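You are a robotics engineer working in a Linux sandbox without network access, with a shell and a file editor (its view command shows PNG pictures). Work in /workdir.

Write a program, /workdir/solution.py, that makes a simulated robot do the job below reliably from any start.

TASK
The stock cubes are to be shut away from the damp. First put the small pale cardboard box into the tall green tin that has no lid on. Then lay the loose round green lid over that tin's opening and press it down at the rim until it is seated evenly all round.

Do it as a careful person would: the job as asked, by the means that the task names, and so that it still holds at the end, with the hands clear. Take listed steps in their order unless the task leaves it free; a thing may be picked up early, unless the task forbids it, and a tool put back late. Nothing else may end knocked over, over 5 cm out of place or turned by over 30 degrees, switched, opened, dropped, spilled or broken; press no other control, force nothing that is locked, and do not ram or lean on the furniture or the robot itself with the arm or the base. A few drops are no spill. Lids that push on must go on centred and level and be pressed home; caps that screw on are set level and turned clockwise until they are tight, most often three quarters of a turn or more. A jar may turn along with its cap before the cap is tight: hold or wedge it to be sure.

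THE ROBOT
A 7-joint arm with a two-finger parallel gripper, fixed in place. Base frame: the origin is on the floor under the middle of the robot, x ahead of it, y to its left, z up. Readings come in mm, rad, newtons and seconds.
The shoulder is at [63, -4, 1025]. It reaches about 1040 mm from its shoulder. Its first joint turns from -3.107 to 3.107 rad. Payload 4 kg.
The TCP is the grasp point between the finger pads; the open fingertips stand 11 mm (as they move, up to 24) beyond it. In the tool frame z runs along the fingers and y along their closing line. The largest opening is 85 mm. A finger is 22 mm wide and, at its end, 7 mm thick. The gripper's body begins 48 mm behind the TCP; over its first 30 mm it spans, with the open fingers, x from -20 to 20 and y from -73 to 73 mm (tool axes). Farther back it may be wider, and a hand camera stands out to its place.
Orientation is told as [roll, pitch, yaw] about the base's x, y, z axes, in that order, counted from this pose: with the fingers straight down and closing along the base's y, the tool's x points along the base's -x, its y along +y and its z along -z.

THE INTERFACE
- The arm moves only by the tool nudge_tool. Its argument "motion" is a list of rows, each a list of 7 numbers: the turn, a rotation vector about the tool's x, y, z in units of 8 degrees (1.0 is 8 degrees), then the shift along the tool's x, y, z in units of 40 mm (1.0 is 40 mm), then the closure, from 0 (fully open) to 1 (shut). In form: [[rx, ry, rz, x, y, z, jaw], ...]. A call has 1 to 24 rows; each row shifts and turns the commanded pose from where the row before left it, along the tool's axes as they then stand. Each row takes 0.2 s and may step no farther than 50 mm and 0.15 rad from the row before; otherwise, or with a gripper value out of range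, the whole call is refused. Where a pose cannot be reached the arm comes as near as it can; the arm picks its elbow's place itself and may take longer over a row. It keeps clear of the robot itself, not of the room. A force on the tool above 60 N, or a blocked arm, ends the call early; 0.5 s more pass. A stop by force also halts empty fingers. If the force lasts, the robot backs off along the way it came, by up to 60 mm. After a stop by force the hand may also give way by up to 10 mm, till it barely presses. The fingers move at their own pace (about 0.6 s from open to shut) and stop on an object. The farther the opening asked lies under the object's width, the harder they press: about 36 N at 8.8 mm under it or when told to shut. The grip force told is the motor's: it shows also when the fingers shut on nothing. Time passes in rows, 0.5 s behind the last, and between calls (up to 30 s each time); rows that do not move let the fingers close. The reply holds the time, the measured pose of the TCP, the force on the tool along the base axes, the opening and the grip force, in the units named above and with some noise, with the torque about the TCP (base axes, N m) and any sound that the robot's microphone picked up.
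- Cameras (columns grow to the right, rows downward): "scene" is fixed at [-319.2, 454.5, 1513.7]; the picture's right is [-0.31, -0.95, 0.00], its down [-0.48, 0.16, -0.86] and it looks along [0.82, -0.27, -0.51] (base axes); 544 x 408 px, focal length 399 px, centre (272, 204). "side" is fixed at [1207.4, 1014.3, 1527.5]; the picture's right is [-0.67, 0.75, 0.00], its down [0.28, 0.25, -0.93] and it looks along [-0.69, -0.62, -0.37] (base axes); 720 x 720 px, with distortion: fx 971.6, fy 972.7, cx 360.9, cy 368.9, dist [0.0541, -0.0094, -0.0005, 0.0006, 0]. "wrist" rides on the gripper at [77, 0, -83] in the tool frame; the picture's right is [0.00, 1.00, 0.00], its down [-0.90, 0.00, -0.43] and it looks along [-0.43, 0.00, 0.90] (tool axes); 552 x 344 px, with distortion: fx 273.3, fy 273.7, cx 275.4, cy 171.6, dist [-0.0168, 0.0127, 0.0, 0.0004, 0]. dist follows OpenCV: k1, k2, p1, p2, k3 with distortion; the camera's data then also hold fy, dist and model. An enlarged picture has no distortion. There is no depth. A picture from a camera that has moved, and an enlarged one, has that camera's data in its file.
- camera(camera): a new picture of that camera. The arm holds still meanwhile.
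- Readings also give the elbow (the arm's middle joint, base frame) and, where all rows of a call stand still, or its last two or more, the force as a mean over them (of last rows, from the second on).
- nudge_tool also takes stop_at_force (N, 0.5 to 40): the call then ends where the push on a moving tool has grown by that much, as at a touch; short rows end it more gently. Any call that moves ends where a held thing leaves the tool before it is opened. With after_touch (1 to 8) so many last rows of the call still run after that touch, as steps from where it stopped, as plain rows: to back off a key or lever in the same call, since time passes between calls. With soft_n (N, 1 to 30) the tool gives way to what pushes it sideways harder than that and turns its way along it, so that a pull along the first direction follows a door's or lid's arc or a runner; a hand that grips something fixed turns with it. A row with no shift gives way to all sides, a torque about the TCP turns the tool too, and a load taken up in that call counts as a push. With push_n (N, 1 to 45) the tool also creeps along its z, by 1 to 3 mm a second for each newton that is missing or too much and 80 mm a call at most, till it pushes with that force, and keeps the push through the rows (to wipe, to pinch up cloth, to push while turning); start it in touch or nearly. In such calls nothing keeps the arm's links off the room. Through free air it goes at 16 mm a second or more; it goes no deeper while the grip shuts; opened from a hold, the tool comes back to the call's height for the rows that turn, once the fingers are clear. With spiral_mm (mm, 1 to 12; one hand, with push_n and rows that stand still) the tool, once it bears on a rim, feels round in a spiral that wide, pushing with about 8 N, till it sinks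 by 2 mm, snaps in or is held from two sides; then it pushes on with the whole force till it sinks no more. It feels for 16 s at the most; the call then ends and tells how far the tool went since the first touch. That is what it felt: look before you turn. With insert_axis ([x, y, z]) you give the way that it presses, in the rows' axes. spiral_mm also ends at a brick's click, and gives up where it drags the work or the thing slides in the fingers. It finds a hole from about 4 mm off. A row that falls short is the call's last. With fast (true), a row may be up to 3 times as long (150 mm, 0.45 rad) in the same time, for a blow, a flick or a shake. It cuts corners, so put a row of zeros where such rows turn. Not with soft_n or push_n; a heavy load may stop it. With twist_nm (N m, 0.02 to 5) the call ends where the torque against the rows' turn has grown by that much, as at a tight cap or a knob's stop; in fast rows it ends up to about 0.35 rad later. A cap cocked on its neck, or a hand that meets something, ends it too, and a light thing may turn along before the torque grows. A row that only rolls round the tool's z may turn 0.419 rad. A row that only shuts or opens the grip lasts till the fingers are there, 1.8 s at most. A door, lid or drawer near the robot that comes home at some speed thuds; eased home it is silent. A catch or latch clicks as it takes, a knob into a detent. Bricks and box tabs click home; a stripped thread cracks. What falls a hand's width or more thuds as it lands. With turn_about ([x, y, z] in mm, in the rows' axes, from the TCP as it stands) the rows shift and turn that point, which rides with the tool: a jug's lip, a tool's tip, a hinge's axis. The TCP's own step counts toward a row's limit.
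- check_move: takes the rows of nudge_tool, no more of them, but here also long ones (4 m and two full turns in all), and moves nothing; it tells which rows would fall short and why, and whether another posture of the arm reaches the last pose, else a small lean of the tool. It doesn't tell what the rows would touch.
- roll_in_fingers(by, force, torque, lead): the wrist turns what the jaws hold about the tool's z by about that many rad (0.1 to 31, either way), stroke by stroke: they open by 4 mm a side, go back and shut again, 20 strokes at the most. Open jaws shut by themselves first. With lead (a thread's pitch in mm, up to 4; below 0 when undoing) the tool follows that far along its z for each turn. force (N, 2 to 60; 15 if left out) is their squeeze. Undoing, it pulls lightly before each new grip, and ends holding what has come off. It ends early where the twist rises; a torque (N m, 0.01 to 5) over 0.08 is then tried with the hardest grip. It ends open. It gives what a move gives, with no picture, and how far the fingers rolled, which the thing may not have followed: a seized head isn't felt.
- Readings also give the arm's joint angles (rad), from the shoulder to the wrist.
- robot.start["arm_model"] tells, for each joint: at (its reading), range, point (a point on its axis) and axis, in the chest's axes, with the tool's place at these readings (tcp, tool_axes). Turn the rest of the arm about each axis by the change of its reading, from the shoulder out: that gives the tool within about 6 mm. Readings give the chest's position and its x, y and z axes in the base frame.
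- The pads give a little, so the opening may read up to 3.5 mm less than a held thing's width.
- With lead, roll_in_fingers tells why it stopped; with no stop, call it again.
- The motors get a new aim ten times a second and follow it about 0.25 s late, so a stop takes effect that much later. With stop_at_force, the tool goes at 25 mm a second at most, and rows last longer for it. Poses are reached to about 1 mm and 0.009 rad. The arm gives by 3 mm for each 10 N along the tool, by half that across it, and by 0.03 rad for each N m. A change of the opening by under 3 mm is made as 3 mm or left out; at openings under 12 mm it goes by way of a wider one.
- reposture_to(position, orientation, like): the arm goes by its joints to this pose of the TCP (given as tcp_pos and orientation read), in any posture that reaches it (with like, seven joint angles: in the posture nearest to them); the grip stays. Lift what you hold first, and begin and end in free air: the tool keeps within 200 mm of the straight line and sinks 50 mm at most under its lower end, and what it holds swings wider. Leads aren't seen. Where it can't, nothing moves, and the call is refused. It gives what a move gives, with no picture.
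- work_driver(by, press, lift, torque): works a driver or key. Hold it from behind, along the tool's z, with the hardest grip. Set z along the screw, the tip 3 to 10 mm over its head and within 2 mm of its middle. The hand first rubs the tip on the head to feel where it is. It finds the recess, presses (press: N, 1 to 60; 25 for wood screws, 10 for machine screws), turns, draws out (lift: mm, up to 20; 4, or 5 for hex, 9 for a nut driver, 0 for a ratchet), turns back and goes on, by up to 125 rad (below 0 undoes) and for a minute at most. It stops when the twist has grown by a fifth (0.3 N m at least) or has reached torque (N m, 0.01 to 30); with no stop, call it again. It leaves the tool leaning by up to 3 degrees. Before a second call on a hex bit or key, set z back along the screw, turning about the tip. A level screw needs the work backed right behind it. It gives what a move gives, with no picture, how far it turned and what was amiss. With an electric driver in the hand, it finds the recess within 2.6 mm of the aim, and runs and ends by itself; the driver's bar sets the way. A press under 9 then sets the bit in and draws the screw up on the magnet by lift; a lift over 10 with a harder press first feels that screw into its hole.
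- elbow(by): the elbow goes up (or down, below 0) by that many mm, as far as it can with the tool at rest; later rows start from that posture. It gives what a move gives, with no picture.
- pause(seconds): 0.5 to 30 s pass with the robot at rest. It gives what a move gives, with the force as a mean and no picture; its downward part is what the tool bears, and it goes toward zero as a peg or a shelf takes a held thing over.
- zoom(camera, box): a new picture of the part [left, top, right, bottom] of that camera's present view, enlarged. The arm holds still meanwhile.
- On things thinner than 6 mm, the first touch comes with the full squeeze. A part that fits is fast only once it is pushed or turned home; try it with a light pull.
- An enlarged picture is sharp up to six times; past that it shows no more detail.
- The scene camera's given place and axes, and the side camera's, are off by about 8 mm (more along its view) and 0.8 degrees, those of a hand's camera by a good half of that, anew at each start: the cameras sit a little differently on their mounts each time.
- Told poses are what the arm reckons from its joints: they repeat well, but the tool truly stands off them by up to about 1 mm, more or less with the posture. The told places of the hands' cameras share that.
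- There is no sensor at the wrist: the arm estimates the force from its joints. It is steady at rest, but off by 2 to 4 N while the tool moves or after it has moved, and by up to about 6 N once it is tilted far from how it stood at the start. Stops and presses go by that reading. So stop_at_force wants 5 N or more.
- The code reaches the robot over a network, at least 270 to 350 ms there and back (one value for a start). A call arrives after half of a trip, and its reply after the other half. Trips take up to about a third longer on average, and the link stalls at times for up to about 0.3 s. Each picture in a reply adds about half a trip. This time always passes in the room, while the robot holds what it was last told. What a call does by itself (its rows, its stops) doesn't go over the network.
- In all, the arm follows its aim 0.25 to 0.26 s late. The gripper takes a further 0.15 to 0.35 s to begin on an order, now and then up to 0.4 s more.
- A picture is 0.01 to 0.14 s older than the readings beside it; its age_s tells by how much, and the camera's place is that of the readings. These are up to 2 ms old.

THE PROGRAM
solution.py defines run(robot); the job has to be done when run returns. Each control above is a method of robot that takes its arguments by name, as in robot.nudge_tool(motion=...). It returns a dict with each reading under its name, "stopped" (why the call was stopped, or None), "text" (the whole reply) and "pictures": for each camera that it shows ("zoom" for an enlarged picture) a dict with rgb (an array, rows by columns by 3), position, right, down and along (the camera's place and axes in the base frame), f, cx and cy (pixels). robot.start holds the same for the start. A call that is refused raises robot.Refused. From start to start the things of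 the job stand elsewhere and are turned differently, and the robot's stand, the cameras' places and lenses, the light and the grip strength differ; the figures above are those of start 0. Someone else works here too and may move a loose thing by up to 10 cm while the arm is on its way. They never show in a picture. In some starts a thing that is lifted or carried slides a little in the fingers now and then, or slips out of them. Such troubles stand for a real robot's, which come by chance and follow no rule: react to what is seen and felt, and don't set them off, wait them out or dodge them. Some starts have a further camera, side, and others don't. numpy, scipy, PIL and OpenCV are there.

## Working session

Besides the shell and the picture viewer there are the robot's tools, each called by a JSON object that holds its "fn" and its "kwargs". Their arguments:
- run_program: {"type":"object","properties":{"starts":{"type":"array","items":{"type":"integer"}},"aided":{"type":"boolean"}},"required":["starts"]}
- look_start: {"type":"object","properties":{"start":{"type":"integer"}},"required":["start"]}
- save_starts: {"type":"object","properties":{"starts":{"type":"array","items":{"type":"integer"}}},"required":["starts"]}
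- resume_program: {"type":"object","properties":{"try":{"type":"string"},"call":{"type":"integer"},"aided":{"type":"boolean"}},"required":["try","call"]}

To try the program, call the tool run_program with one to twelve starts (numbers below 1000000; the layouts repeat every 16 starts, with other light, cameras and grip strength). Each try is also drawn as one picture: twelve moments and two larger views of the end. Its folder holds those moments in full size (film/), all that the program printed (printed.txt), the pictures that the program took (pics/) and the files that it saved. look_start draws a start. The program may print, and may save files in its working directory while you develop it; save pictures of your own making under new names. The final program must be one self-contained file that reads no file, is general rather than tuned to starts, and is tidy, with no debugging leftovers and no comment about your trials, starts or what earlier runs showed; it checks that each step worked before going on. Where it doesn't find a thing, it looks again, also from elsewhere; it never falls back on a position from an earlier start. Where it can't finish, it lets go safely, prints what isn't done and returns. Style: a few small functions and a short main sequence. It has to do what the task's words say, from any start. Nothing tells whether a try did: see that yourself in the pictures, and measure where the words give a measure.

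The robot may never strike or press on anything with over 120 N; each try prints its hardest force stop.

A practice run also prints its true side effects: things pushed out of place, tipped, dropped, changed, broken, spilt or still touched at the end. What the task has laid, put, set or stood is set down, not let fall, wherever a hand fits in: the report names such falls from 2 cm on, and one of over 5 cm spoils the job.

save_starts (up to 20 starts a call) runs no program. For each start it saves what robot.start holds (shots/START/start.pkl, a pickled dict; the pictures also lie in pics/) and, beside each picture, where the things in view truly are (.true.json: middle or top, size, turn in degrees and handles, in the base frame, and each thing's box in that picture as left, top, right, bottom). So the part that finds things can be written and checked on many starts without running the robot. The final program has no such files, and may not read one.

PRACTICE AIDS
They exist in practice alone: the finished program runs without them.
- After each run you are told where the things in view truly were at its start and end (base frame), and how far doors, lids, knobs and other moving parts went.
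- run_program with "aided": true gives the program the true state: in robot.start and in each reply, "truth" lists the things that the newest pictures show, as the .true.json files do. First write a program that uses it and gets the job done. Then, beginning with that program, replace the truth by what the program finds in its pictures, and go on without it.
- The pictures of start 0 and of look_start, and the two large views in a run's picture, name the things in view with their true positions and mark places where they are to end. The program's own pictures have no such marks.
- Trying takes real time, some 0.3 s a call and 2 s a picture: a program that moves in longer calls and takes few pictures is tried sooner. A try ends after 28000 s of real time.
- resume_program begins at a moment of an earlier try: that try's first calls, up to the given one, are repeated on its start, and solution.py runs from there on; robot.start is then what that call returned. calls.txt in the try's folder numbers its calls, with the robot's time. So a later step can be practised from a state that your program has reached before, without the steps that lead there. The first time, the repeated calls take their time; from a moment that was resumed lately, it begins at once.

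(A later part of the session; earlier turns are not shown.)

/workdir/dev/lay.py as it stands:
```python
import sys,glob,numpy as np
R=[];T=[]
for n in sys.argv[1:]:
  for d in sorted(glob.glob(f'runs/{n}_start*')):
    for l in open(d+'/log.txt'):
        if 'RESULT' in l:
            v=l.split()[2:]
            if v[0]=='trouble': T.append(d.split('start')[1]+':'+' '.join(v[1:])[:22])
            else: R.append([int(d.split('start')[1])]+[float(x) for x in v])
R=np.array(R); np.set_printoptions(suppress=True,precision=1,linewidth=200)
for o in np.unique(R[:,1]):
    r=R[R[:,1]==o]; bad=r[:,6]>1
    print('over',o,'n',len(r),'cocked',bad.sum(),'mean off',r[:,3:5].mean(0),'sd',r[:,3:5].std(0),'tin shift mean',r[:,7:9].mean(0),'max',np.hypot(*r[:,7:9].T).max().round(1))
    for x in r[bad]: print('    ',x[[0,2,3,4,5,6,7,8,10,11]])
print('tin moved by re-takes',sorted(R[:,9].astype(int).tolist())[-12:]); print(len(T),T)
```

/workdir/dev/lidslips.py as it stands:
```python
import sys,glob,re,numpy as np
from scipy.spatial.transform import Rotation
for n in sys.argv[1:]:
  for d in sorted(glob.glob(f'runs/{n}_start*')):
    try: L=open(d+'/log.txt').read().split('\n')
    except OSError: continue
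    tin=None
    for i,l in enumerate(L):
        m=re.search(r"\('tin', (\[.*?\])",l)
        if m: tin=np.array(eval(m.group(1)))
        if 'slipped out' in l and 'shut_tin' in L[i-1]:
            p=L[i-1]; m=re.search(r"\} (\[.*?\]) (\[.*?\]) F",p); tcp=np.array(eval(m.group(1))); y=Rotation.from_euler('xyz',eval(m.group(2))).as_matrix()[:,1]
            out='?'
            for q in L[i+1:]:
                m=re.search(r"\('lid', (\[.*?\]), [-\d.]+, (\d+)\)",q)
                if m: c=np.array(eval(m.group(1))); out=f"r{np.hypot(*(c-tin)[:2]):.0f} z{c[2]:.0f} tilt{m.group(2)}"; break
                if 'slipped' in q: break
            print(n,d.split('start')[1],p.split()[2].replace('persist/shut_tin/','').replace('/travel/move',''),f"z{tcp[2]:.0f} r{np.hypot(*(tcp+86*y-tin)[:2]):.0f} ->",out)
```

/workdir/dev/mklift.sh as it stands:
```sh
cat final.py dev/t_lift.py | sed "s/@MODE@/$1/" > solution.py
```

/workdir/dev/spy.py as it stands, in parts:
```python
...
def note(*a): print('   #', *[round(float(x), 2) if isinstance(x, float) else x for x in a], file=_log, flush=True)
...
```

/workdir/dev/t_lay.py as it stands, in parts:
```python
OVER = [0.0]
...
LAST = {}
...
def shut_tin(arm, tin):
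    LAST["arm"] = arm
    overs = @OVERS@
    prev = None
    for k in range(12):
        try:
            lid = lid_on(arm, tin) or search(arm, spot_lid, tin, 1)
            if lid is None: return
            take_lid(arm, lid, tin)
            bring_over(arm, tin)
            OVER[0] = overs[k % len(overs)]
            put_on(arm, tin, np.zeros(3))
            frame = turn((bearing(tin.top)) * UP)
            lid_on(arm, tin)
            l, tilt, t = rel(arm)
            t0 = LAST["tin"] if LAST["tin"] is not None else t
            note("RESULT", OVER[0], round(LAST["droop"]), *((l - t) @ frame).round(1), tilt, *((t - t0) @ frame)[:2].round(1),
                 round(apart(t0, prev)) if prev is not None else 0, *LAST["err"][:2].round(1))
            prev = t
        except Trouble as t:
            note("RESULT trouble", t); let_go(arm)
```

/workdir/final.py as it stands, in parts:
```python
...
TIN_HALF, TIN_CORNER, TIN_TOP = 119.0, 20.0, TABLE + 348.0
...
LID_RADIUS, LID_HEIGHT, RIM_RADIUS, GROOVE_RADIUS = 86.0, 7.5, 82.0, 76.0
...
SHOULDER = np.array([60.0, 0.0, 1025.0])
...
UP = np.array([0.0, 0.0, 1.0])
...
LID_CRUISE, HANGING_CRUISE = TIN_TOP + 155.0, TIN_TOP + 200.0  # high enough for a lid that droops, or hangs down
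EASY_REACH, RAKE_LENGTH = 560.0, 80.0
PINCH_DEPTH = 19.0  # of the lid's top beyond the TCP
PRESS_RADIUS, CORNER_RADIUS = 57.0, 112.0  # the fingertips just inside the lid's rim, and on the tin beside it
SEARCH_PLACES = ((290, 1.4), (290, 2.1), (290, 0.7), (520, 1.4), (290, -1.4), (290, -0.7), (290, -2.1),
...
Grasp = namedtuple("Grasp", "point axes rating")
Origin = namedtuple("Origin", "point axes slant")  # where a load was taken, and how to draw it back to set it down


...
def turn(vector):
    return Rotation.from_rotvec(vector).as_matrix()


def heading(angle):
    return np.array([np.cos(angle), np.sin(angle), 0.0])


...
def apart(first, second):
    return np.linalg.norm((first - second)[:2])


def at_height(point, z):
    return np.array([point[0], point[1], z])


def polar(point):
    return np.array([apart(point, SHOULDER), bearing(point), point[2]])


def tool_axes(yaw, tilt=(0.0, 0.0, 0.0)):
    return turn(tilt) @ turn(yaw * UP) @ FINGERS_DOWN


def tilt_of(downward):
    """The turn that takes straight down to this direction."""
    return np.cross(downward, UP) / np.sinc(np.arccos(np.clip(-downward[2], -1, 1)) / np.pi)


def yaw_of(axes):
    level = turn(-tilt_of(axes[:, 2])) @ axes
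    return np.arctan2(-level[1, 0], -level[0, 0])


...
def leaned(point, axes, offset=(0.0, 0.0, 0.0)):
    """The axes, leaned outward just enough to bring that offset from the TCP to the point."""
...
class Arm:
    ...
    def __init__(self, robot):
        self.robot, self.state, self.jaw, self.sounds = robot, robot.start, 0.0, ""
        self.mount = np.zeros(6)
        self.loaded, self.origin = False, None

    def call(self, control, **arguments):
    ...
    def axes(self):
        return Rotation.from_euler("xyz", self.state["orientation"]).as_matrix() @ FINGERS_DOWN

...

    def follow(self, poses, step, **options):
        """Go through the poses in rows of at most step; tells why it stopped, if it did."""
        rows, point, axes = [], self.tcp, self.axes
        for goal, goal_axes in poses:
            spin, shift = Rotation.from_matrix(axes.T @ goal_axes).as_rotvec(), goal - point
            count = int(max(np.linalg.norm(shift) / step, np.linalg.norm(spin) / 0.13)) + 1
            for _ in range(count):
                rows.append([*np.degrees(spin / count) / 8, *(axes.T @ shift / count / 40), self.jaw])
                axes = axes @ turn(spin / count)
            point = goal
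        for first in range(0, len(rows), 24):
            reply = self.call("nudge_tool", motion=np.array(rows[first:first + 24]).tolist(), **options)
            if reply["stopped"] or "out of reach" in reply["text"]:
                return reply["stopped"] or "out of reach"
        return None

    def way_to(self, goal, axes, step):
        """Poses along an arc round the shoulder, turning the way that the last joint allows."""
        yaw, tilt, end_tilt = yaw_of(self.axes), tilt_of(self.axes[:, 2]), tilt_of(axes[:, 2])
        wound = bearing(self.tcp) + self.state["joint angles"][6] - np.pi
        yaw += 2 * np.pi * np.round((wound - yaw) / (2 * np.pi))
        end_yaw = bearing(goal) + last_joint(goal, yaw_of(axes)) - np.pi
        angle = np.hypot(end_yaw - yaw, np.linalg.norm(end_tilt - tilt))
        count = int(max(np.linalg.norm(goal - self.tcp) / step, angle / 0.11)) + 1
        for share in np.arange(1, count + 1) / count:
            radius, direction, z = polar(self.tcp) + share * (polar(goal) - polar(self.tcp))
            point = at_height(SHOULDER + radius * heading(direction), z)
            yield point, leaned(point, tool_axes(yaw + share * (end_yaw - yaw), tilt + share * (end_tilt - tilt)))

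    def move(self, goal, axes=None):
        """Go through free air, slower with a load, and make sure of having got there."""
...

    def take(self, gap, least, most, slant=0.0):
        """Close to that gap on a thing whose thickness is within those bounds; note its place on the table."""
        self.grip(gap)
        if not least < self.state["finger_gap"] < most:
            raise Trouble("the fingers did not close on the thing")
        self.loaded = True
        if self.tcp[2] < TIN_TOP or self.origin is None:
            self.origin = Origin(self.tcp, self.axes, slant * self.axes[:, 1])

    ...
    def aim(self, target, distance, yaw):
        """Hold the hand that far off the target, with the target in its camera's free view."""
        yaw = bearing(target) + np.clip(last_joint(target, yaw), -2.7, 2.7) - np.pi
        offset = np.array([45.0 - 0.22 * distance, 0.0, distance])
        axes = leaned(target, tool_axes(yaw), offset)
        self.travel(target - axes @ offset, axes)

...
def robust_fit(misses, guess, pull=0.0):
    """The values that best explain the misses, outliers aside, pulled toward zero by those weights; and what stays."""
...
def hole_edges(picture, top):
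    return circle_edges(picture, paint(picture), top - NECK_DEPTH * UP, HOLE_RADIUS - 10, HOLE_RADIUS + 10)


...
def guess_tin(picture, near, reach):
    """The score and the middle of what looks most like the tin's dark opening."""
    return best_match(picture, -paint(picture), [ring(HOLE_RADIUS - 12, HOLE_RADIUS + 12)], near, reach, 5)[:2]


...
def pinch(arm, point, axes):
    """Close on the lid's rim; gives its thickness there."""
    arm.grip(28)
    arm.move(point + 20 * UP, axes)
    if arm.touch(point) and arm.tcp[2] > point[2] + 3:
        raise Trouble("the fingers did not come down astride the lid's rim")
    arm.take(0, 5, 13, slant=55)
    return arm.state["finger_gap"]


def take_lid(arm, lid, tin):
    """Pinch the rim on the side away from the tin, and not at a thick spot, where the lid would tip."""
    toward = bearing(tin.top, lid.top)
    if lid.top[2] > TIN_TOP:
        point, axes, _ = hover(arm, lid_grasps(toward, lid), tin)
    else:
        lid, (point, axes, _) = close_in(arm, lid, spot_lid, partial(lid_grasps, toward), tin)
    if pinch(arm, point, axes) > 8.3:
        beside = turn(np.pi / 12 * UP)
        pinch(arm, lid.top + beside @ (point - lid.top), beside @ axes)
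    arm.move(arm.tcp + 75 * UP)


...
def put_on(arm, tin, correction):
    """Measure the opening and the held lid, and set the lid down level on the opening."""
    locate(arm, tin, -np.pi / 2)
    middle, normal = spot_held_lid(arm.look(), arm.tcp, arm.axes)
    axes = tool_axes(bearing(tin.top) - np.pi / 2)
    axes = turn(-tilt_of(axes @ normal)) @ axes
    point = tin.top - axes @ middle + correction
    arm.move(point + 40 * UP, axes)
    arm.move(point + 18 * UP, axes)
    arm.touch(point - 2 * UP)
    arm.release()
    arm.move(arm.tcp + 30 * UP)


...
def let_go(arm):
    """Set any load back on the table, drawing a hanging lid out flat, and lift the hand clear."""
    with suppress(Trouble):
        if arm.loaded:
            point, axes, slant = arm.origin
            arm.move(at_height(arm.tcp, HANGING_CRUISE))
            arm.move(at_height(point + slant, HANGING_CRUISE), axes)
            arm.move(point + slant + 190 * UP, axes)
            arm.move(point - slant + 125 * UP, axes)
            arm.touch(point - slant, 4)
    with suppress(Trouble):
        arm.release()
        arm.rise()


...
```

```bash
cd /workdir; python3 - <<'E'
s=open('final.py').read()
def sub(a,b):
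    global s
    assert s.count(a)==1,(a,s.count(a)); s=s.replace(a,b)
# A: careful lift off the tin
sub('''    arm.move(arm.tcp + 75 * UP)
''','''    if lid.top[2] > TIN_TOP:
        arm.follow([(arm.tcp + 60 * UP, arm.axes)], 3)  # slowly, for a cocked lid may cling to the neck
        arm.move(at_height(arm.tcp, LID_CRUISE))
    else:
        arm.move(arm.tcp + 75 * UP)
''')
# B: near side first
sub('''    """Measure the opening and the held lid, and set the lid down level on the opening."""
''','''    """Measure the opening and the held lid, and set the lid down on it, the pinched side just first."""
''')
sub('''    axes = turn(-tilt_of(axes @ normal)) @ axes
    point = tin.top - axes @ middle + correction
''','''    axes = turn(LAYING_SLOPE * np.cross(axes[:, 1], UP)) @ turn(-tilt_of(axes @ normal)) @ axes
    point = tin.top + LAYING_SLOPE * LID_RADIUS * UP - axes @ middle + correction
''')
sub('''PINCH_DEPTH = 19.0  # of the lid's top beyond the TCP
''','''PINCH_DEPTH, LAYING_SLOPE = 19.0, 0.04  # of the lid's top beyond the TCP; of the lid as it is laid on
''')
# C: turn about the load's middle
sub('''Origin = namedtuple("Origin", "point axes slant")  # where a load was taken, and how to draw it back to set it down
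''','''Origin = namedtuple("Origin", "point axes")
''')
sub('''        self.loaded, self.origin = False, None
''','''        self.loaded, self.origin, self.overhang = False, None, 0.0
''')
sub('''        """Poses along an arc round the shoulder, turning the way that the last joint allows."""
''','''        """Poses that take the load's middle on an arc round the shoulder, turning as the last joint allows."""
''')
sub('''        for share in np.arange(1, count + 1) / count:
            radius, direction, z = polar(self.tcp) + share * (polar(goal) - polar(self.tcp))
            point = at_height(SHOULDER + radius * heading(direction), z)
            yield point, leaned(point, tool_axes(yaw + share * (end_yaw - yaw), tilt + share * (end_tilt - tilt)))
''','''        start, end = polar(self.tcp + self.to_load(yaw)), polar(goal + self.to_load(end_yaw))
        for share in np.arange(1, count + 1) / count:
            (radius, direction, z), turned = start + share * (end - start), yaw + share * (end_yaw - yaw)
            point = at_height(SHOULDER + radius * heading(direction), z) - self.to_load(turned)
            yield point, leaned(point, tool_axes(turned, tilt + share * (end_tilt - tilt)))
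''')
sub('''    def follow(self, poses, step, **options):
''','''    def to_load(self, yaw):
        """From the TCP to the middle of the load, with the hand turned that way."""
        return self.loaded * self.overhang * heading(yaw + np.pi / 2)

    def follow(self, poses, step, **options):
''')
sub('''    def take(self, gap, least, most, slant=0.0):
''','''    def take(self, gap, least, most, overhang=0.0):
''')
sub('''        self.loaded = True
''','''        self.loaded, self.overhang = True, overhang
''')
sub('''Origin(self.tcp, self.axes, slant * self.axes[:, 1])''','''Origin(self.tcp, self.axes)''')
sub('''arm.take(0, 5, 13, slant=55)''','''arm.take(0, 5, 13, overhang=LID_RADIUS)''')
sub('''            point, axes, slant = arm.origin
''','''            point, axes = arm.origin
            slant = 0.64 * arm.to_load(yaw_of(axes))
''')
sub('''        offset = np.array([45.0 - 0.22 * distance, 0.0, distance])
''','''        offset = np.array([45.0 - 0.22 * distance, 0.0, distance]) + self.loaded * self.overhang * np.array([0.12, 0.4, 0])
''')
open('final.py','w').write(s)
t=open('dev/t_lay.py').read()
t=t.replace('OVER[0] = overs[k % len(overs)]','OVER[0] = overs[k % len(overs)]; globals()["LAYING_SLOPE"] = OVER[0]')
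t+='''
_st = spot_tin
def spot_tin(picture, near):
    r = _st(picture, near)
    if "arm" in LAST and LAST["arm"].loaded:
        score, top = guess_tin(picture, near, 30)
        xy, misses = robust_fit(partial(hole_misses, picture, hole_edges(picture, top)), top[:2])
        t = {x["name"].split()[-1]: x for x in LAST["arm"].state["truth"]}
        note("HOLE", score, int(apart(top, near)), np.sum(misses < 2), len(misses), r is not None, t.get("lid", {}).get("tilt"))
    return r
'''
open('dev/t_lay.py','w').write(t)
E
cat final.py dev/t_lay.py dev/spy.py | sed -e 's/@OVERS@/[0.04]/' -e 's/in range(12):/in range(7):/' > solution.py
```

```text
(no output)
```

{"fn": "run_program", "kwargs": {"starts": [84,90,98,2111,2113,2116,2121,2119], "aided": true}}

```text
start 84: the program ran to its end; ended at 364 s after 177 calls; force stops 0; side effects: none; picture: runs/105_start84/film.png
truly, at the start (base frame, mm): stock cube box middle [712.0, 149.0, 756.0], turned -12.0 degrees; stained cracker tin middle [480.0, 231.0, 894.0], turned -133.0 degrees
truly, at the end (base frame, mm): stock cube box middle [493.0, 219.0, 760.0], turned -36.0 degrees; stained cracker tin middle [480.0, 229.0, 894.0], turned -132.0 degrees; stained tin lid middle [483.0, 230.0, 1078.0], turned -92.0 degrees
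truly, parts that move: dial turns from 0 (shut) to 355 (open) degrees: 0 at the start, 0 to 0 on the way, 0 at the end
The box is in the tin, and the lid is seated all round.

start 90: the program ran to its end; ended at 409 s after 196 calls; force stops 0; side effects: none; picture: runs/105_start90/film.png
truly, at the start (base frame, mm): stock cube box middle [710.0, 215.0, 758.0], turned -75.0 degrees; stained cracker tin middle [432.0, 276.0, 894.0], turned 46.0 degrees
truly, at the end (base frame, mm): stock cube box middle [422.0, 271.0, 760.0], turned -29.0 degrees; stained cracker tin middle [428.0, 270.0, 894.0], turned 46.0 degrees; stained tin lid middle [428.0, 270.0, 1068.0], turned -162.0 degrees
truly, parts that move: dial turns from 0 (shut) to 355 (open) degrees: 0 at the start, 0 to 0 on the way, 0 at the end
The box is in the tin, and the lid is seated all round.

start 98: the program ran to its end; ended at 389 s after 202 calls; force stops 0; side effects: none; picture: runs/105_start98/film.png
truly, at the start (base frame, mm): stock cube box middle [576.0, 213.0, 756.0], turned -34.0 degrees; stained cracker tin middle [453.0, 382.0, 894.0], turned 135.0 degrees
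truly, at the end (base frame, mm): stock cube box middle [448.0, 384.0, 760.0], turned -20.0 degrees; stained cracker tin middle [450.0, 384.0, 894.0], turned 136.0 degrees; stained tin lid middle [450.0, 385.0, 1068.0], turned 120.0 degrees
truly, parts that move: dial turns from 0 (shut) to 355 (open) degrees: 0 at the start, 0 to 0 on the way, 0 at the end
The box is in the tin, and the lid is seated all round.

start 2111: the program ran to its end; ended at 433 s after 239 calls; force stops 0; side effects: none; picture: runs/105_start2111/film.png
truly, at the start (base frame, mm): stock cube box middle [637.0, 173.0, 756.0], turned 145.0 degrees; stained cracker tin middle [465.0, 342.0, 894.0], turned -31.0 degrees
truly, at the end (base frame, mm): stock cube box middle [460.0, 354.0, 760.0], turned 155.0 degrees; stained cracker tin middle [464.0, 351.0, 894.0], turned -30.0 degrees; stained tin lid middle [464.0, 351.0, 1068.0], turned -123.0 degrees
truly, parts that move: dial turns from 0 (shut) to 355 (open) degrees: 0 at the start, 0 to 0 on the way, 0 at the end
The box is in the tin, and the lid is seated all round.

start 2113: the program ran to its end; ended at 407 s after 197 calls; force stops 0; side effects: old tin/cap was dropped, not set down; picture: runs/105_start2113/film.png
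truly, at the start (base frame, mm): stock cube box middle [660.0, 154.0, 756.0], turned -156.0 degrees; stained cracker tin middle [458.0, 307.0, 894.0], turned -17.0 degrees
truly, at the end (base frame, mm): stock cube box middle [433.0, 275.0, 760.0], turned 163.0 degrees; stained cracker tin middle [437.0, 275.0, 894.0], turned -2.0 degrees; stained tin lid middle [437.0, 275.0, 1068.0], turned -39.0 degrees
truly, parts that move: dial turns from 0 (shut) to 355 (open) degrees: 0 at the start, 0 to 0 on the way, 0 at the end
The box is in the tin, and the lid is seated all round.

start 2116: the program ran to its end; ended at 507 s after 275 calls; force stops 0; side effects: none; picture: runs/105_start2116/film.png
truly, at the start (base frame, mm): stock cube box middle [712.0, 149.0, 756.0], turned -12.0 degrees; stained cracker tin middle [480.0, 231.0, 894.0], turned -132.0 degrees
truly, at the end (base frame, mm): stock cube box middle [468.0, 232.0, 760.0], turned -39.0 degrees; stained cracker tin middle [472.0, 230.0, 894.0], turned -132.0 degrees; stained tin lid middle [472.0, 230.0, 1068.0], turned -136.0 degrees
truly, parts that move: dial turns from 0 (shut) to 355 (open) degrees: 0 at the start, 0 to 0 on the way, 0 at the end
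The box is in the tin, and the lid is seated all round.

start 2121: the program ran to its end; ended at 494 s after 227 calls; force stops 0; side effects: none; picture: runs/105_start2121/film.png
truly, at the start (base frame, mm): stock cube box middle [798.0, 116.0, 756.0], turned -28.0 degrees; stained cracker tin middle [566.0, 330.0, 895.0], turned -54.0 degrees
truly, at the end (base frame, mm): stock cube box middle [558.0, 329.0, 736.0], turned -27.0 degrees; stained cracker tin middle [565.0, 321.0, 894.0], turned -53.0 degrees; stained tin lid middle [565.0, 321.0, 1068.0], turned -102.0 degrees
truly, parts that move: dial turns from 0 (shut) to 355 (open) degrees: 0 at the start, 0 to 0 on the way, 0 at the end; kitchen scale tare button slides from 0 (shut) to 2 (open) mm: -0 at the start, -0 to -0 on the way, -0 at the end
The box is in the tin, and the lid is seated all round.

start 2119: the program ran to its end; ended at 553 s after 257 calls; force stops 0; side effects: none; picture: runs/105_start2119/film.png
truly, at the start (base frame, mm): stock cube box middle [683.0, 219.0, 756.0], turned -29.0 degrees; stained cracker tin middle [364.0, 371.0, 894.0], turned -146.0 degrees
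truly, at the end (base frame, mm): stock cube box middle [359.0, 378.0, 760.0], turned -15.0 degrees; stained cracker tin middle [362.0, 376.0, 894.0], turned -148.0 degrees; stained tin lid middle [362.0, 376.0, 1068.0], turned 7.0 degrees
truly, parts that move: dial turns from 0 (shut) to 355 (open) degrees: 0 at the start, 0 to 0 on the way, 0 at the end
The box is in the tin, and the lid is seated all round.
```

```bash
cd /workdir; cp final_v2.py solution.py; n=$(ls -d runs/* | tail -1 | cut -c6-8); echo $n; python3 dev/lay.py $n; python3 dev/lidslips.py $n; for d in runs/${n}_*; do grep HOLE $d/log.txt | sed -e 's/   # HOLE//' -e 's/True//' | tr '\n' ';'; echo; done
```

```text
105
over 0.04 n 38 cocked 2 mean off [-0.1 -0.1] sd [1.2 1. ] tin shift mean [ 0.1 -0.1] max 3.1
     [ 84.   37.   -4.3  -5.6 175.    4.    2.1  -2.3   9.9  20.4]
     [ 84.   19.   -4.5   0.2 175.    3.    0.    0.    1.    2.3]
tin moved by re-takes [3, 4, 4, 4, 5, 6, 6, 6, 6, 6, 7, 36]
16 ['2113:the load slipped out o', '2113:the load slipped out o', '2113:the lid does not show ', '2119:the load slipped out o', '2119:the open tin is nowher', '2119:the load slipped out o', '2121:the load slipped out o', '2121:the load slipped out o', '84:the load slipped out o', '84:the load slipped out o', '90:the load slipped out o', '90:the load slipped out o', '90:the load slipped out o', '98:the load slipped out o', '98:the load slipped out o', '98:the load slipped out o']
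105 2113 take_lid/move z822 r353 -> r364 z724 tilt0
105 2113 put_on/locate/aim z1223 r6 -> r13 z1071 tilt13
105 2119 bring_over/move z903 r282 -> r349 z724 tilt0
105 2119 put_on/locate/aim z1224 r23 -> r18 z1070 tilt9
105 2121 take_lid/move z820 r314 -> r331 z724 tilt0
105 2121 take_lid z1129 r3 -> r6 z1070 tilt1
105 84 take_lid/move z1222 r6 -> r36 z1072 tilt0
105 84 put_on/locate/aim z1226 r50 -> r2 z1078 tilt87
105 90 take_lid/move z822 r306 -> r332 z724 tilt0
105 90 bring_over/move z1113 r280 -> r449 z724 tilt0
105 90 take_lid/move z815 r445 -> r456 z724 tilt0
105 98 take_lid/move z813 r248 -> r255 z724 tilt0
105 98 take_lid z1142 r4 -> r2 z1068 tilt0
105 98 take_lid/move z1222 r4 -> r5 z1070 tilt2
 0.08 5 66 66  8; 0.08 5 68 68  1; 0.09 0 67 68  0; 0.11 5 63 66  0; 0.14 5 67 67  1; 0.15 0 69 69  1; 0.1 5 68 69  1;
 0.06 7 62 66  11; 0.27 35 90 116  86; 0.27 0 107 115  84; 0.1 0 69 73  13; 0.07 11 64 65  6; 0.05 5 64 66  3;
 0.05 7 69 71  9; 0.06 5 65 66  3; 0.09 7 71 71  2; 0.07 10 71 71  2; 0.09 10 70 71  3; 0.06 10 69 72  3; 0.05 10 70 70  3;
 -0.0 26 11 42 False 17; -0.01 30 30 36 False 18; -0.0 15 35 53 False 17; -0.01 39 28 97 False 24; -0.02 30 26 88 False 28; -0.01 7 28 114 False 36; -0.03 32 23 96 False 43; -0.04 32 26 113 False 43; 0.07 0 65 67  5; 0.08 10 60 66  10; 0.08 11 75 76  3; 0.04 15 50 54  13;
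 0.08 5 72 72  8; 0.14 5 68 68  6; 0.15 5 72 74  3; 0.16 5 69 71  3; 0.12 5 70 74  5;
 0.11 7 82 96  54; 0.02 7 65 66  18; 0.03 10 68 68  12;
 0.05 0 54 57  20; 0.08 7 56 60  4; 0.04 21 28 48 False 15; 0.07 18 65 65  15; 0.09 14 72 74  7;
 0.06 5 63 68  35; 0.06 10 70 70  2; 0.05 10 71 71  1; 0.07 7 60 62  11;
```

```bash
cd /workdir; ls; wc -l final.py; cat final.py | sed -n 1,460p
```

```text
dev
final.py
final_v1.py
final_v2.py
m.png
m2.png
m3.png
pics
runs
shots
solution.py
src
src_old
src_old2
src_old3
src_old4
src_old5
start0
885 final.py
"""Put the stock cube box into the open tin, lay the lid on and press it home.

Lengths are in mm, angles in rad, places in the base frame.
"""
from collections import namedtuple
from contextlib import suppress
from dataclasses import dataclass
from functools import partial
from itertools import product

import cv2
import numpy as np
from scipy import ndimage, optimize
from scipy.spatial.transform import Rotation

# The things.
TABLE = 720.0
TIN_HALF, TIN_CORNER, TIN_TOP = 119.0, 20.0, TABLE + 348.0
HOLE_RADIUS, NECK_DEPTH = 81.2, 10.0
LID_RADIUS, LID_HEIGHT, RIM_RADIUS, GROOVE_RADIUS = 86.0, 7.5, 82.0, 76.0
HOME_FLOOR, HOME_RIM = -4.9, 2.8  # heights of the seated lid's floor and rim over the tin's top
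BOX_SIZES = ((88.0, 24.0, 72.0), (88.0, 72.0, 24.0))  # on edge and flat

# The robot.
SHOULDER = np.array([60.0, 0.0, 1025.0])
UPPER_ARM, FOREARM, HAND_LENGTH, LINK_RADIUS = 420.0, 314.0, 309.5, 55.0
FULL_GAP, FINGERTIP, TIP_HALF_SIZE = 85.0, 24.0, (11.0, 7.0)
MOUNT_SPREAD = np.array([4.0, 4.0, 4.0, 0.008, 0.008, 0.008])  # likely shift and turn of the hand camera
HAND_BALLS = np.array([[0, -50, -58, 25], [0, 50, -58, 25], [-32, 0, -103, 26], [75, -25, -108, 28],
                       [75, 25, -108, 28], [55, -22, -155, 28], [55, 22, -155, 28], [0, 0, -110, 42],
                       [0, 0, -170, 45], [0, 0, -240, 48]], float)  # x, y, z, radius in the tool frame
UP = np.array([0.0, 0.0, 1.0])
FINGERS_DOWN = np.diag([-1.0, 1.0, -1.0])

# The work.
CRUISE = TIN_TOP + 100.0
LID_CRUISE, HANGING_CRUISE = TIN_TOP + 155.0, TIN_TOP + 200.0  # high enough for a lid that droops, or hangs down
EASY_REACH, RAKE_LENGTH = 560.0, 80.0
PINCH_DEPTH, LAYING_SLOPE = 19.0, 0.04  # of the lid's top beyond the TCP; of the lid as it is laid on
PRESS_RADIUS, CORNER_RADIUS = 57.0, 112.0  # the fingertips just inside the lid's rim, and on the tin beside it
SEARCH_PLACES = ((290, 1.4), (290, 2.1), (290, 0.7), (520, 1.4), (290, -1.4), (290, -0.7), (290, -2.1),
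                 (250, 0.0), (520, -1.4), (520, 2.0), (520, -2.0))  # distance and direction from the tin

Grasp = namedtuple("Grasp", "point axes rating")
Origin = namedtuple("Origin", "point axes")


@dataclass
class Thing:
    top: np.ndarray  # the middle of its top face
    yaw: float = 0.0
    size: tuple = ()


class Trouble(Exception):
    """A step did not work."""


class OutOfReach(Trouble):
    """The arm has no good posture for a pose."""


class Exhausted(Trouble):
    """A step did not work, though it has tried all that it can."""


# ---------------------------------------------------------------- moving

def turn(vector):
    return Rotation.from_rotvec(vector).as_matrix()


def heading(angle):
    return np.array([np.cos(angle), np.sin(angle), 0.0])


def bearing(point, origin=SHOULDER):
    return np.arctan2(point[1] - origin[1], point[0] - origin[0])


def apart(first, second):
    return np.linalg.norm((first - second)[:2])


def at_height(point, z):
    return np.array([point[0], point[1], z])


def polar(point):
    return np.array([apart(point, SHOULDER), bearing(point), point[2]])


def tool_axes(yaw, tilt=(0.0, 0.0, 0.0)):
    return turn(tilt) @ turn(yaw * UP) @ FINGERS_DOWN


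def tilt_of(downward):
    """The turn that takes straight down to this direction."""
    return np.cross(downward, UP) / np.sinc(np.arccos(np.clip(-downward[2], -1, 1)) / np.pi)


def yaw_of(axes):
    level = turn(-tilt_of(axes[:, 2])) @ axes
    return np.arctan2(-level[1, 0], -level[0, 0])


def last_joint(point, yaw):
    return (yaw - bearing(point)) % (2 * np.pi) - np.pi


def elbow_for(wrist):
    """Where the raised elbow is with the wrist there; None if the arm is too stretched or folded."""
    span = np.linalg.norm(wrist - SHOULDER)
    if not 300 < span < 718:
        return None
    slope = (np.arcsin((wrist - SHOULDER)[2] / span)
             + np.arccos((span ** 2 + UPPER_ARM ** 2 - FOREARM ** 2) / (2 * span * UPPER_ARM)))
    return SHOULDER + UPPER_ARM * (np.cos(slope) * heading(bearing(wrist)) + np.sin(slope) * UP)


def leaned(point, axes, offset=(0.0, 0.0, 0.0)):
    """The axes, leaned outward just enough to bring that offset from the TCP to the point."""
    for lean in np.arange(0.0, 1.0, 0.01):
        result = turn(lean * heading(bearing(point) - np.pi / 2)) @ axes
        wrist = point - result @ offset - HAND_LENGTH * result[:, 2]
        elbow = elbow_for(wrist)
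        if elbow is not None and (wrist - elbow) @ result[:, 2] > FOREARM * np.cos(1.93):
            return result
    raise OutOfReach("a place is out of reach")


def clearance(point, axes, tin):
    """The least room between the tin and the hand or arm, on the way down to that pose."""
    balls = []
    for z in np.linspace(point[2], CRUISE, 4):
        tcp = at_height(point, z)
        hand = leaned(tcp, axes)
        wrist = tcp - HAND_LENGTH * hand[:, 2]
        elbow = elbow_for(wrist)
        balls += [[*(tcp + hand @ ball[:3]), ball[3]] for ball in HAND_BALLS]
        balls += [[*p, LINK_RADIUS] for end in (SHOULDER, wrist) for p in np.linspace(elbow, end, 8)]
    balls = np.array(balls)
    local = (balls[:, :3] - tin.top) @ turn(tin.yaw * UP)
    beside = np.linalg.norm(np.maximum(np.abs(local[:, :2]) - TIN_HALF + TIN_CORNER, 0), axis=1) - TIN_CORNER
    return np.min(np.hypot(np.maximum(beside, 0), np.maximum(local[:, 2], 0)) - balls[:, 3])


class Arm:
    """The robot with its newest readings, the sounds heard so far and its camera's mounting error."""

    def __init__(self, robot):
        self.robot, self.state, self.jaw, self.sounds = robot, robot.start, 0.0, ""
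        self.mount = np.zeros(6)
        self.loaded, self.origin, self.overhang = False, None, 0.0

    def call(self, control, **arguments):
        try:
            reply = getattr(self.robot, control)(**arguments)
        except self.robot.Refused as refusal:
            raise Trouble(str(refusal)) from refusal
        self.state = {**self.state, **reply}
        self.sounds += "".join(line for line in reply["text"].splitlines() if line.startswith("heard"))
        empty = self.state["finger_gap"] < FULL_GAP * (1 - self.jaw) + 1.5
        if self.loaded and (empty or "left the tool" in str(reply["stopped"])):
            self.loaded = False
            raise Trouble("the load slipped out of the fingers")
        return reply

    @property
    def tcp(self):
        return np.array(self.state["tcp_pos"], float)

    @property
    def axes(self):
        return Rotation.from_euler("xyz", self.state["orientation"]).as_matrix() @ FINGERS_DOWN

    @property
    def tip_height(self):
        """The height of the lowest edge of the shut fingertips."""
        return self.tcp[2] + FINGERTIP * self.axes[2, 2] - np.abs(self.axes[2, :2]) @ TIP_HALF_SIZE

    def to_load(self, yaw):
        """From the TCP to the middle of the load, with the hand turned that way."""
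        return self.loaded * self.overhang * heading(yaw + np.pi / 2)

    def follow(self, poses, step, **options):
        """Go through the poses in rows of at most step; tells why it stopped, if it did."""
        rows, point, axes = [], self.tcp, self.axes
        for goal, goal_axes in poses:
            spin, shift = Rotation.from_matrix(axes.T @ goal_axes).as_rotvec(), goal - point
            count = int(max(np.linalg.norm(shift) / step, np.linalg.norm(spin) / 0.13)) + 1
            for _ in range(count):
                rows.append([*np.degrees(spin / count) / 8, *(axes.T @ shift / count / 40), self.jaw])
                axes = axes @ turn(spin / count)
            point = goal
        for first in range(0, len(rows), 24):
            reply = self.call("nudge_tool", motion=np.array(rows[first:first + 24]).tolist(), **options)
            if reply["stopped"] or "out of reach" in reply["text"]:
                return reply["stopped"] or "out of reach"
        return None

    def way_to(self, goal, axes, step):
        """Poses that take the load's middle on an arc round the shoulder, turning as the last joint allows."""
        yaw, tilt, end_tilt = yaw_of(self.axes), tilt_of(self.axes[:, 2]), tilt_of(axes[:, 2])
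        wound = bearing(self.tcp) + self.state["joint angles"][6] - np.pi
        yaw += 2 * np.pi * np.round((wound - yaw) / (2 * np.pi))
        end_yaw = bearing(goal) + last_joint(goal, yaw_of(axes)) - np.pi
        angle = np.hypot(end_yaw - yaw, np.linalg.norm(end_tilt - tilt))
        count = int(max(np.linalg.norm(goal - self.tcp) / step, angle / 0.11)) + 1
        start, end = polar(self.tcp + self.to_load(yaw)), polar(goal + self.to_load(end_yaw))
        for share in np.arange(1, count + 1) / count:
            (radius, direction, z), turned = start + share * (end - start), yaw + share * (end_yaw - yaw)
            point = at_height(SHOULDER + radius * heading(direction), z) - self.to_load(turned)
            yield point, leaned(point, tool_axes(turned, tilt + share * (end_tilt - tilt)))

    def move(self, goal, axes=None):
        """Go through free air, slower with a load, and make sure of having got there."""
        axes, step = self.axes if axes is None else axes, 25.0 if self.loaded else 40.0
        for _ in range(3):
            stopped = self.follow(list(self.way_to(goal, axes, step)), step)
            if stopped and stopped != "out of reach":
                raise Trouble(stopped)
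            if abs(self.state["joint angles"][2]) > 0.4:
                self.call("elbow", by=100)
            if np.linalg.norm(self.tcp - goal) < 4:
                return
        raise OutOfReach("the arm did not get where it was sent")

    def rise(self):
        if self.tcp[2] < CRUISE - 10:
            self.move(at_height(self.tcp, CRUISE))

    def travel(self, goal, axes):
        """Rise, cross above everything on the table and come down."""
        self.rise()
        self.move(at_height(goal, max(goal[2], CRUISE)), axes)
        if goal[2] < CRUISE:
            self.move(goal, axes)

    def unwind(self, goal, yaw):
        """Go by the joints, high over the table, into the upright posture that the moves rely on."""
        angles = Rotation.from_matrix(leaned(goal, tool_axes(yaw)) @ FINGERS_DOWN).as_euler("xyz")
        self.call("reposture_to", position=goal.tolist(), orientation=angles.tolist(),
                  like=[float(bearing(goal)), 0.3, 0.0, 0.9, 0.0, 1.9, float(last_joint(goal, yaw))])

    def touch(self, goal, step=1.5):
        """Go gently toward the goal; tells whether the hand met something on the way."""
        stopped = self.follow([(goal, self.axes)], step, stop_at_force=6)
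        if stopped == "out of reach":
            raise Trouble(stopped)
        return bool(stopped)

    def push(self, force):
        downward = (-UP @ self.axes).tolist()
        self.call("nudge_tool", motion=[[0, 0, 0, 0, 0, 0, self.jaw]] * 8, push_n=force, insert_axis=downward)

    def back_off(self):
        self.call("nudge_tool", motion=[[0, 0, 0, 0, 0, -0.3, self.jaw]] * 4)

    def grip(self, gap):
        self.jaw, self.loaded = 1 - min(gap / FULL_GAP, 1.0), False
        self.call("nudge_tool", motion=[[0, 0, 0, 0, 0, 0, self.jaw]] * 5)

    def take(self, gap, least, most, overhang=0.0):
        """Close to that gap on a thing whose thickness is within those bounds; note its place on the table."""
        self.grip(gap)
        if not least < self.state["finger_gap"] < most:
            raise Trouble("the fingers did not close on the thing")
        self.loaded, self.overhang = True, overhang
        if self.tcp[2] < TIN_TOP or self.origin is None:
            self.origin = Origin(self.tcp, self.axes)

    def release(self):
        self.grip(self.state["finger_gap"] + 12)

    def aim(self, target, distance, yaw):
        """Hold the hand that far off the target, with the target in its camera's free view."""
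        yaw = bearing(target) + np.clip(last_joint(target, yaw), -2.7, 2.7) - np.pi
        offset = np.array([45.0 - 0.22 * distance, 0.0, distance]) + self.loaded * self.overhang * np.array([0.12, 0.4, 0])
        axes = leaned(target, tool_axes(yaw), offset)
        self.travel(target - axes @ offset, axes)

    def look(self, camera="wrist"):
        picture = self.call("camera", camera=camera)["pictures"][camera]
        return remounted(picture, self.mount) if camera == "wrist" else picture


# ---------------------------------------------------------------- seeing

def camera_axes(picture):
    return np.array([picture["right"], picture["down"], picture["along"]], float)


def remounted(picture, mount):
    """The picture with its camera shifted and turned by the measured error of its mount."""
    axes = camera_axes(picture).T
    right, down, along = (axes @ turn(mount[3:])).T
    return dict(picture, position=picture["position"] + axes @ mount[:3], right=right, down=down, along=along)


def sample(picture, image, points):
    """The image's values where the points show in it; NaN for those out of view."""
    local = (points - picture["position"]) @ camera_axes(picture).T
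    x, y = np.moveaxis(np.clip(local[..., :2] / np.maximum(local[..., 2:], 1e-6), -1.5, 1.5), -1, 0)
    k1, k2, p1, p2, k3 = picture.get("dist", np.zeros(5))
    r2 = x * x + y * y
    scale = 1 + k1 * r2 + k2 * r2 ** 2 + k3 * r2 ** 3
    column = picture["cx"] + picture["f"] * (x * scale + 2 * p1 * x * y + p2 * (r2 + 2 * x * x))
    row = picture["cy"] + picture.get("fy", picture["f"]) * (y * scale + 2 * p2 * x * y + p1 * (r2 + 2 * y * y))
    return ndimage.map_coordinates(image, [row, column], order=1, cval=np.nan)


def channels(picture):
    return np.moveaxis(cv2.GaussianBlur(picture["rgb"].astype(np.float32) / 100, (0, 0), 0.7), -1, 0)


def paint(picture):
    """High on lit green paint, low in the dark of the tin and on all that is not green."""
    red, green, blue = channels(picture)
    return green - (red + blue) / 2


def greenness(picture):
    red, green, _ = channels(picture)
    return np.log((green + 0.2) / (red + 0.2))


def paleness(picture):
    red, green, blue = colours = channels(picture)
    return (2 * np.minimum(red, green) + blue) / 3 / np.percentile(colours.max(0), 95)


def spokes(count, normal=UP):
    first = np.cross([0.0, 1.0, 0.0], normal)
    first /= np.linalg.norm(first)
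    angles = np.linspace(0, 2 * np.pi, count, endpoint=False)[:, None]
    return np.cos(angles) * first + np.sin(angles) * np.cross(normal, first)


def ring(high, low):
    """A pattern, that is pairs of points, the first brighter than the second: here at two radii."""
    return np.stack([high * spokes(36), low * spokes(36)], 1)


def rectangle(length, width, yaw, margins):
    """The pattern of a rectangle that is brighter than what lies those margins outside it."""
    pairs = []
    for side, (half, span) in enumerate([(length / 2, width), (width / 2, length)] * 2):
        outward, along = heading(yaw + side * np.pi / 2), heading(yaw + (side + 1) * np.pi / 2)
        for share, margin in product(np.linspace(-0.35, 0.35, min(5, int(span / 12))), margins):
            edge = half * outward + share * span * along
            pairs.append([edge - margins[0] * outward, edge + margin * outward])
    return np.array(pairs)


def level_grid(middle, cells, cell):
    steps = np.arange(-cells, cells + 1) * cell
    return middle + np.stack(np.meshgrid(steps, steps, [0.0], indexing="ij"), -1)[:, :, 0]


def best_match(picture, image, patterns, near, reach, cell):
    """Slide level patterns about a place: the score, middle and index of the one that fits best."""
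    size, rim = int(reach / cell), int(np.abs(patterns).max() / cell) + 1
    grid = level_grid(near, size + rim, cell)
    windows = np.lib.stride_tricks.sliding_window_view(sample(picture, image, grid), (2 * size + 1,) * 2)
    matches = []
    for index, pattern in enumerate(patterns):
        i, j, _ = (rim + np.rint(pattern / cell).astype(int)).T
        falls = np.nan_to_num(windows[i[0], j[0]] - windows[i[1], j[1]])
        scores = falls.mean(0) - falls.std(0) / 2
        i, j = np.unravel_index(scores.argmax(), scores.shape)
        matches.append((float(scores[i, j]), grid[rim + i, rim + j], index))
    return max(matches, key=lambda match: match[0])


def circle_edges(picture, image, centre, low, high, normal=UP):
    """Sight lines, in the camera's axes, to the first clear rise of the image from one radius to the other."""
    directions, radii = spokes(120, normal), np.linspace(low, high, int(5 * abs(high - low)))
    profiles = sample(picture, image, centre + directions[:, None] * radii[:, None])
    rises = np.nan_to_num(ndimage.gaussian_filter1d(profiles, 2, order=1))
    peaks = (rises == ndimage.maximum_filter1d(rises, 7)) & (rises > 0.25 * np.percentile(rises.max(1), 85))
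    points = (centre + directions * radii[peaks.argmax(1), None])[peaks.any(1)]
    return (points - picture["position"]) @ camera_axes(picture).T


def distances(picture, sights, centre, normal=UP):
    """How far from the centre the sight lines cross its plane."""
    rays = sights @ camera_axes(picture)
    offset = picture["position"] - centre
    return np.linalg.norm(offset - rays * (offset @ normal / (rays @ normal))[:, None], axis=1)


def robust_fit(misses, guess, pull=0.0):
    """The values that best explain the misses, outliers aside, pulled toward zero by those weights; and what stays."""
    def terms(x):
        miss = misses(x)
        return np.r_[np.sign(miss) * np.sqrt(np.log1p((2 * miss) ** 2)), x * pull]

    x = optimize.least_squares(terms, guess, x_scale="jac").x
    return x, np.abs(misses(x))


def hole_edges(picture, top):
    return circle_edges(picture, paint(picture), top - NECK_DEPTH * UP, HOLE_RADIUS - 10, HOLE_RADIUS + 10)


def hole_misses(picture, sights, xy):
    """The dark of the opening is bounded by the neck's upper or lower edge, whichever hides more."""
    upper, lower = (distances(picture, sights, at_height(xy, z)) for z in (TIN_TOP, TIN_TOP - NECK_DEPTH))
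    return np.maximum(upper, lower) - HOLE_RADIUS


def guess_tin(picture, near, reach):
    """The score and the middle of what looks most like the tin's dark opening."""
    return best_match(picture, -paint(picture), [ring(HOLE_RADIUS - 12, HOLE_RADIUS + 12)], near, reach, 5)[:2]


def spot_outline(picture, near, reach):
    """The tin, by the square outline of its top."""
    yaws = np.radians(np.arange(0, 90, 2))
    squares = [rectangle(2 * TIN_HALF, 2 * TIN_HALF, yaw, [6]) for yaw in yaws]
    _, top, index = best_match(picture, paint(picture), squares, near, reach, 2)
    return Thing(top, yaws[index])


def spot_tin(picture, near):
    """The open tin, by the edge of its opening; where that shows only faintly, it has to fit closely."""
    for reach in (30, 300):
        score, top = guess_tin(picture, near, reach)
        xy, misses = robust_fit(partial(hole_misses, picture, hole_edges(picture, top)), top[:2])
        if np.sum(misses < (5 if score > 0.13 else 2)) >= max(45, 0.6 * len(misses)):
            top = at_height(xy, TIN_TOP)
            return Thing(top, spot_outline(picture, top, 4).yaw)
    return None


def spot_box(picture, near):
    """The box standing or lying at the height of that place; right there, a weaker match will do."""
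    def match(size, yaws, near, reach, cell, margins):
        patterns = [rectangle(*size[:2], yaw, margins) for yaw in yaws]
        score, top, index = best_match(picture, paleness(picture), patterns, near, reach, cell)
        return score, Thing(top, yaws[index], size)

    level = TIN_TOP if near[2] >= TIN_TOP else TABLE
    reach, yaws = (picture["position"][2] - level) / 2.2, np.radians(np.arange(0, 180, 12))
    matches = [match(size, yaws, at_height(near, level + size[2]), reach, 4, [7, 20]) for size in BOX_SIZES]
    score, box = max(matches, key=lambda found: found[0])
    if score < (0.25 if apart(box.top, near) < 15 else 0.36):
        return None
    return match(box.size, box.yaw + np.radians(np.arange(-12, 13, 2)), box.top, 12, 1, [3, 6])[1]


def shows_box(picture, tin):
    """Whether a patch of other colour shows on the tin's plain floor."""
    floor = sample(picture, greenness(picture), level_grid(at_height(tin.top, TABLE + 40), 30, 2))
    patches = ndimage.gaussian_filter(floor, 1.5) - ndimage.median_filter(floor, 25)
    return np.percentile(np.abs(patches), 99) > 0.035


def spot_lid(picture, near):
```

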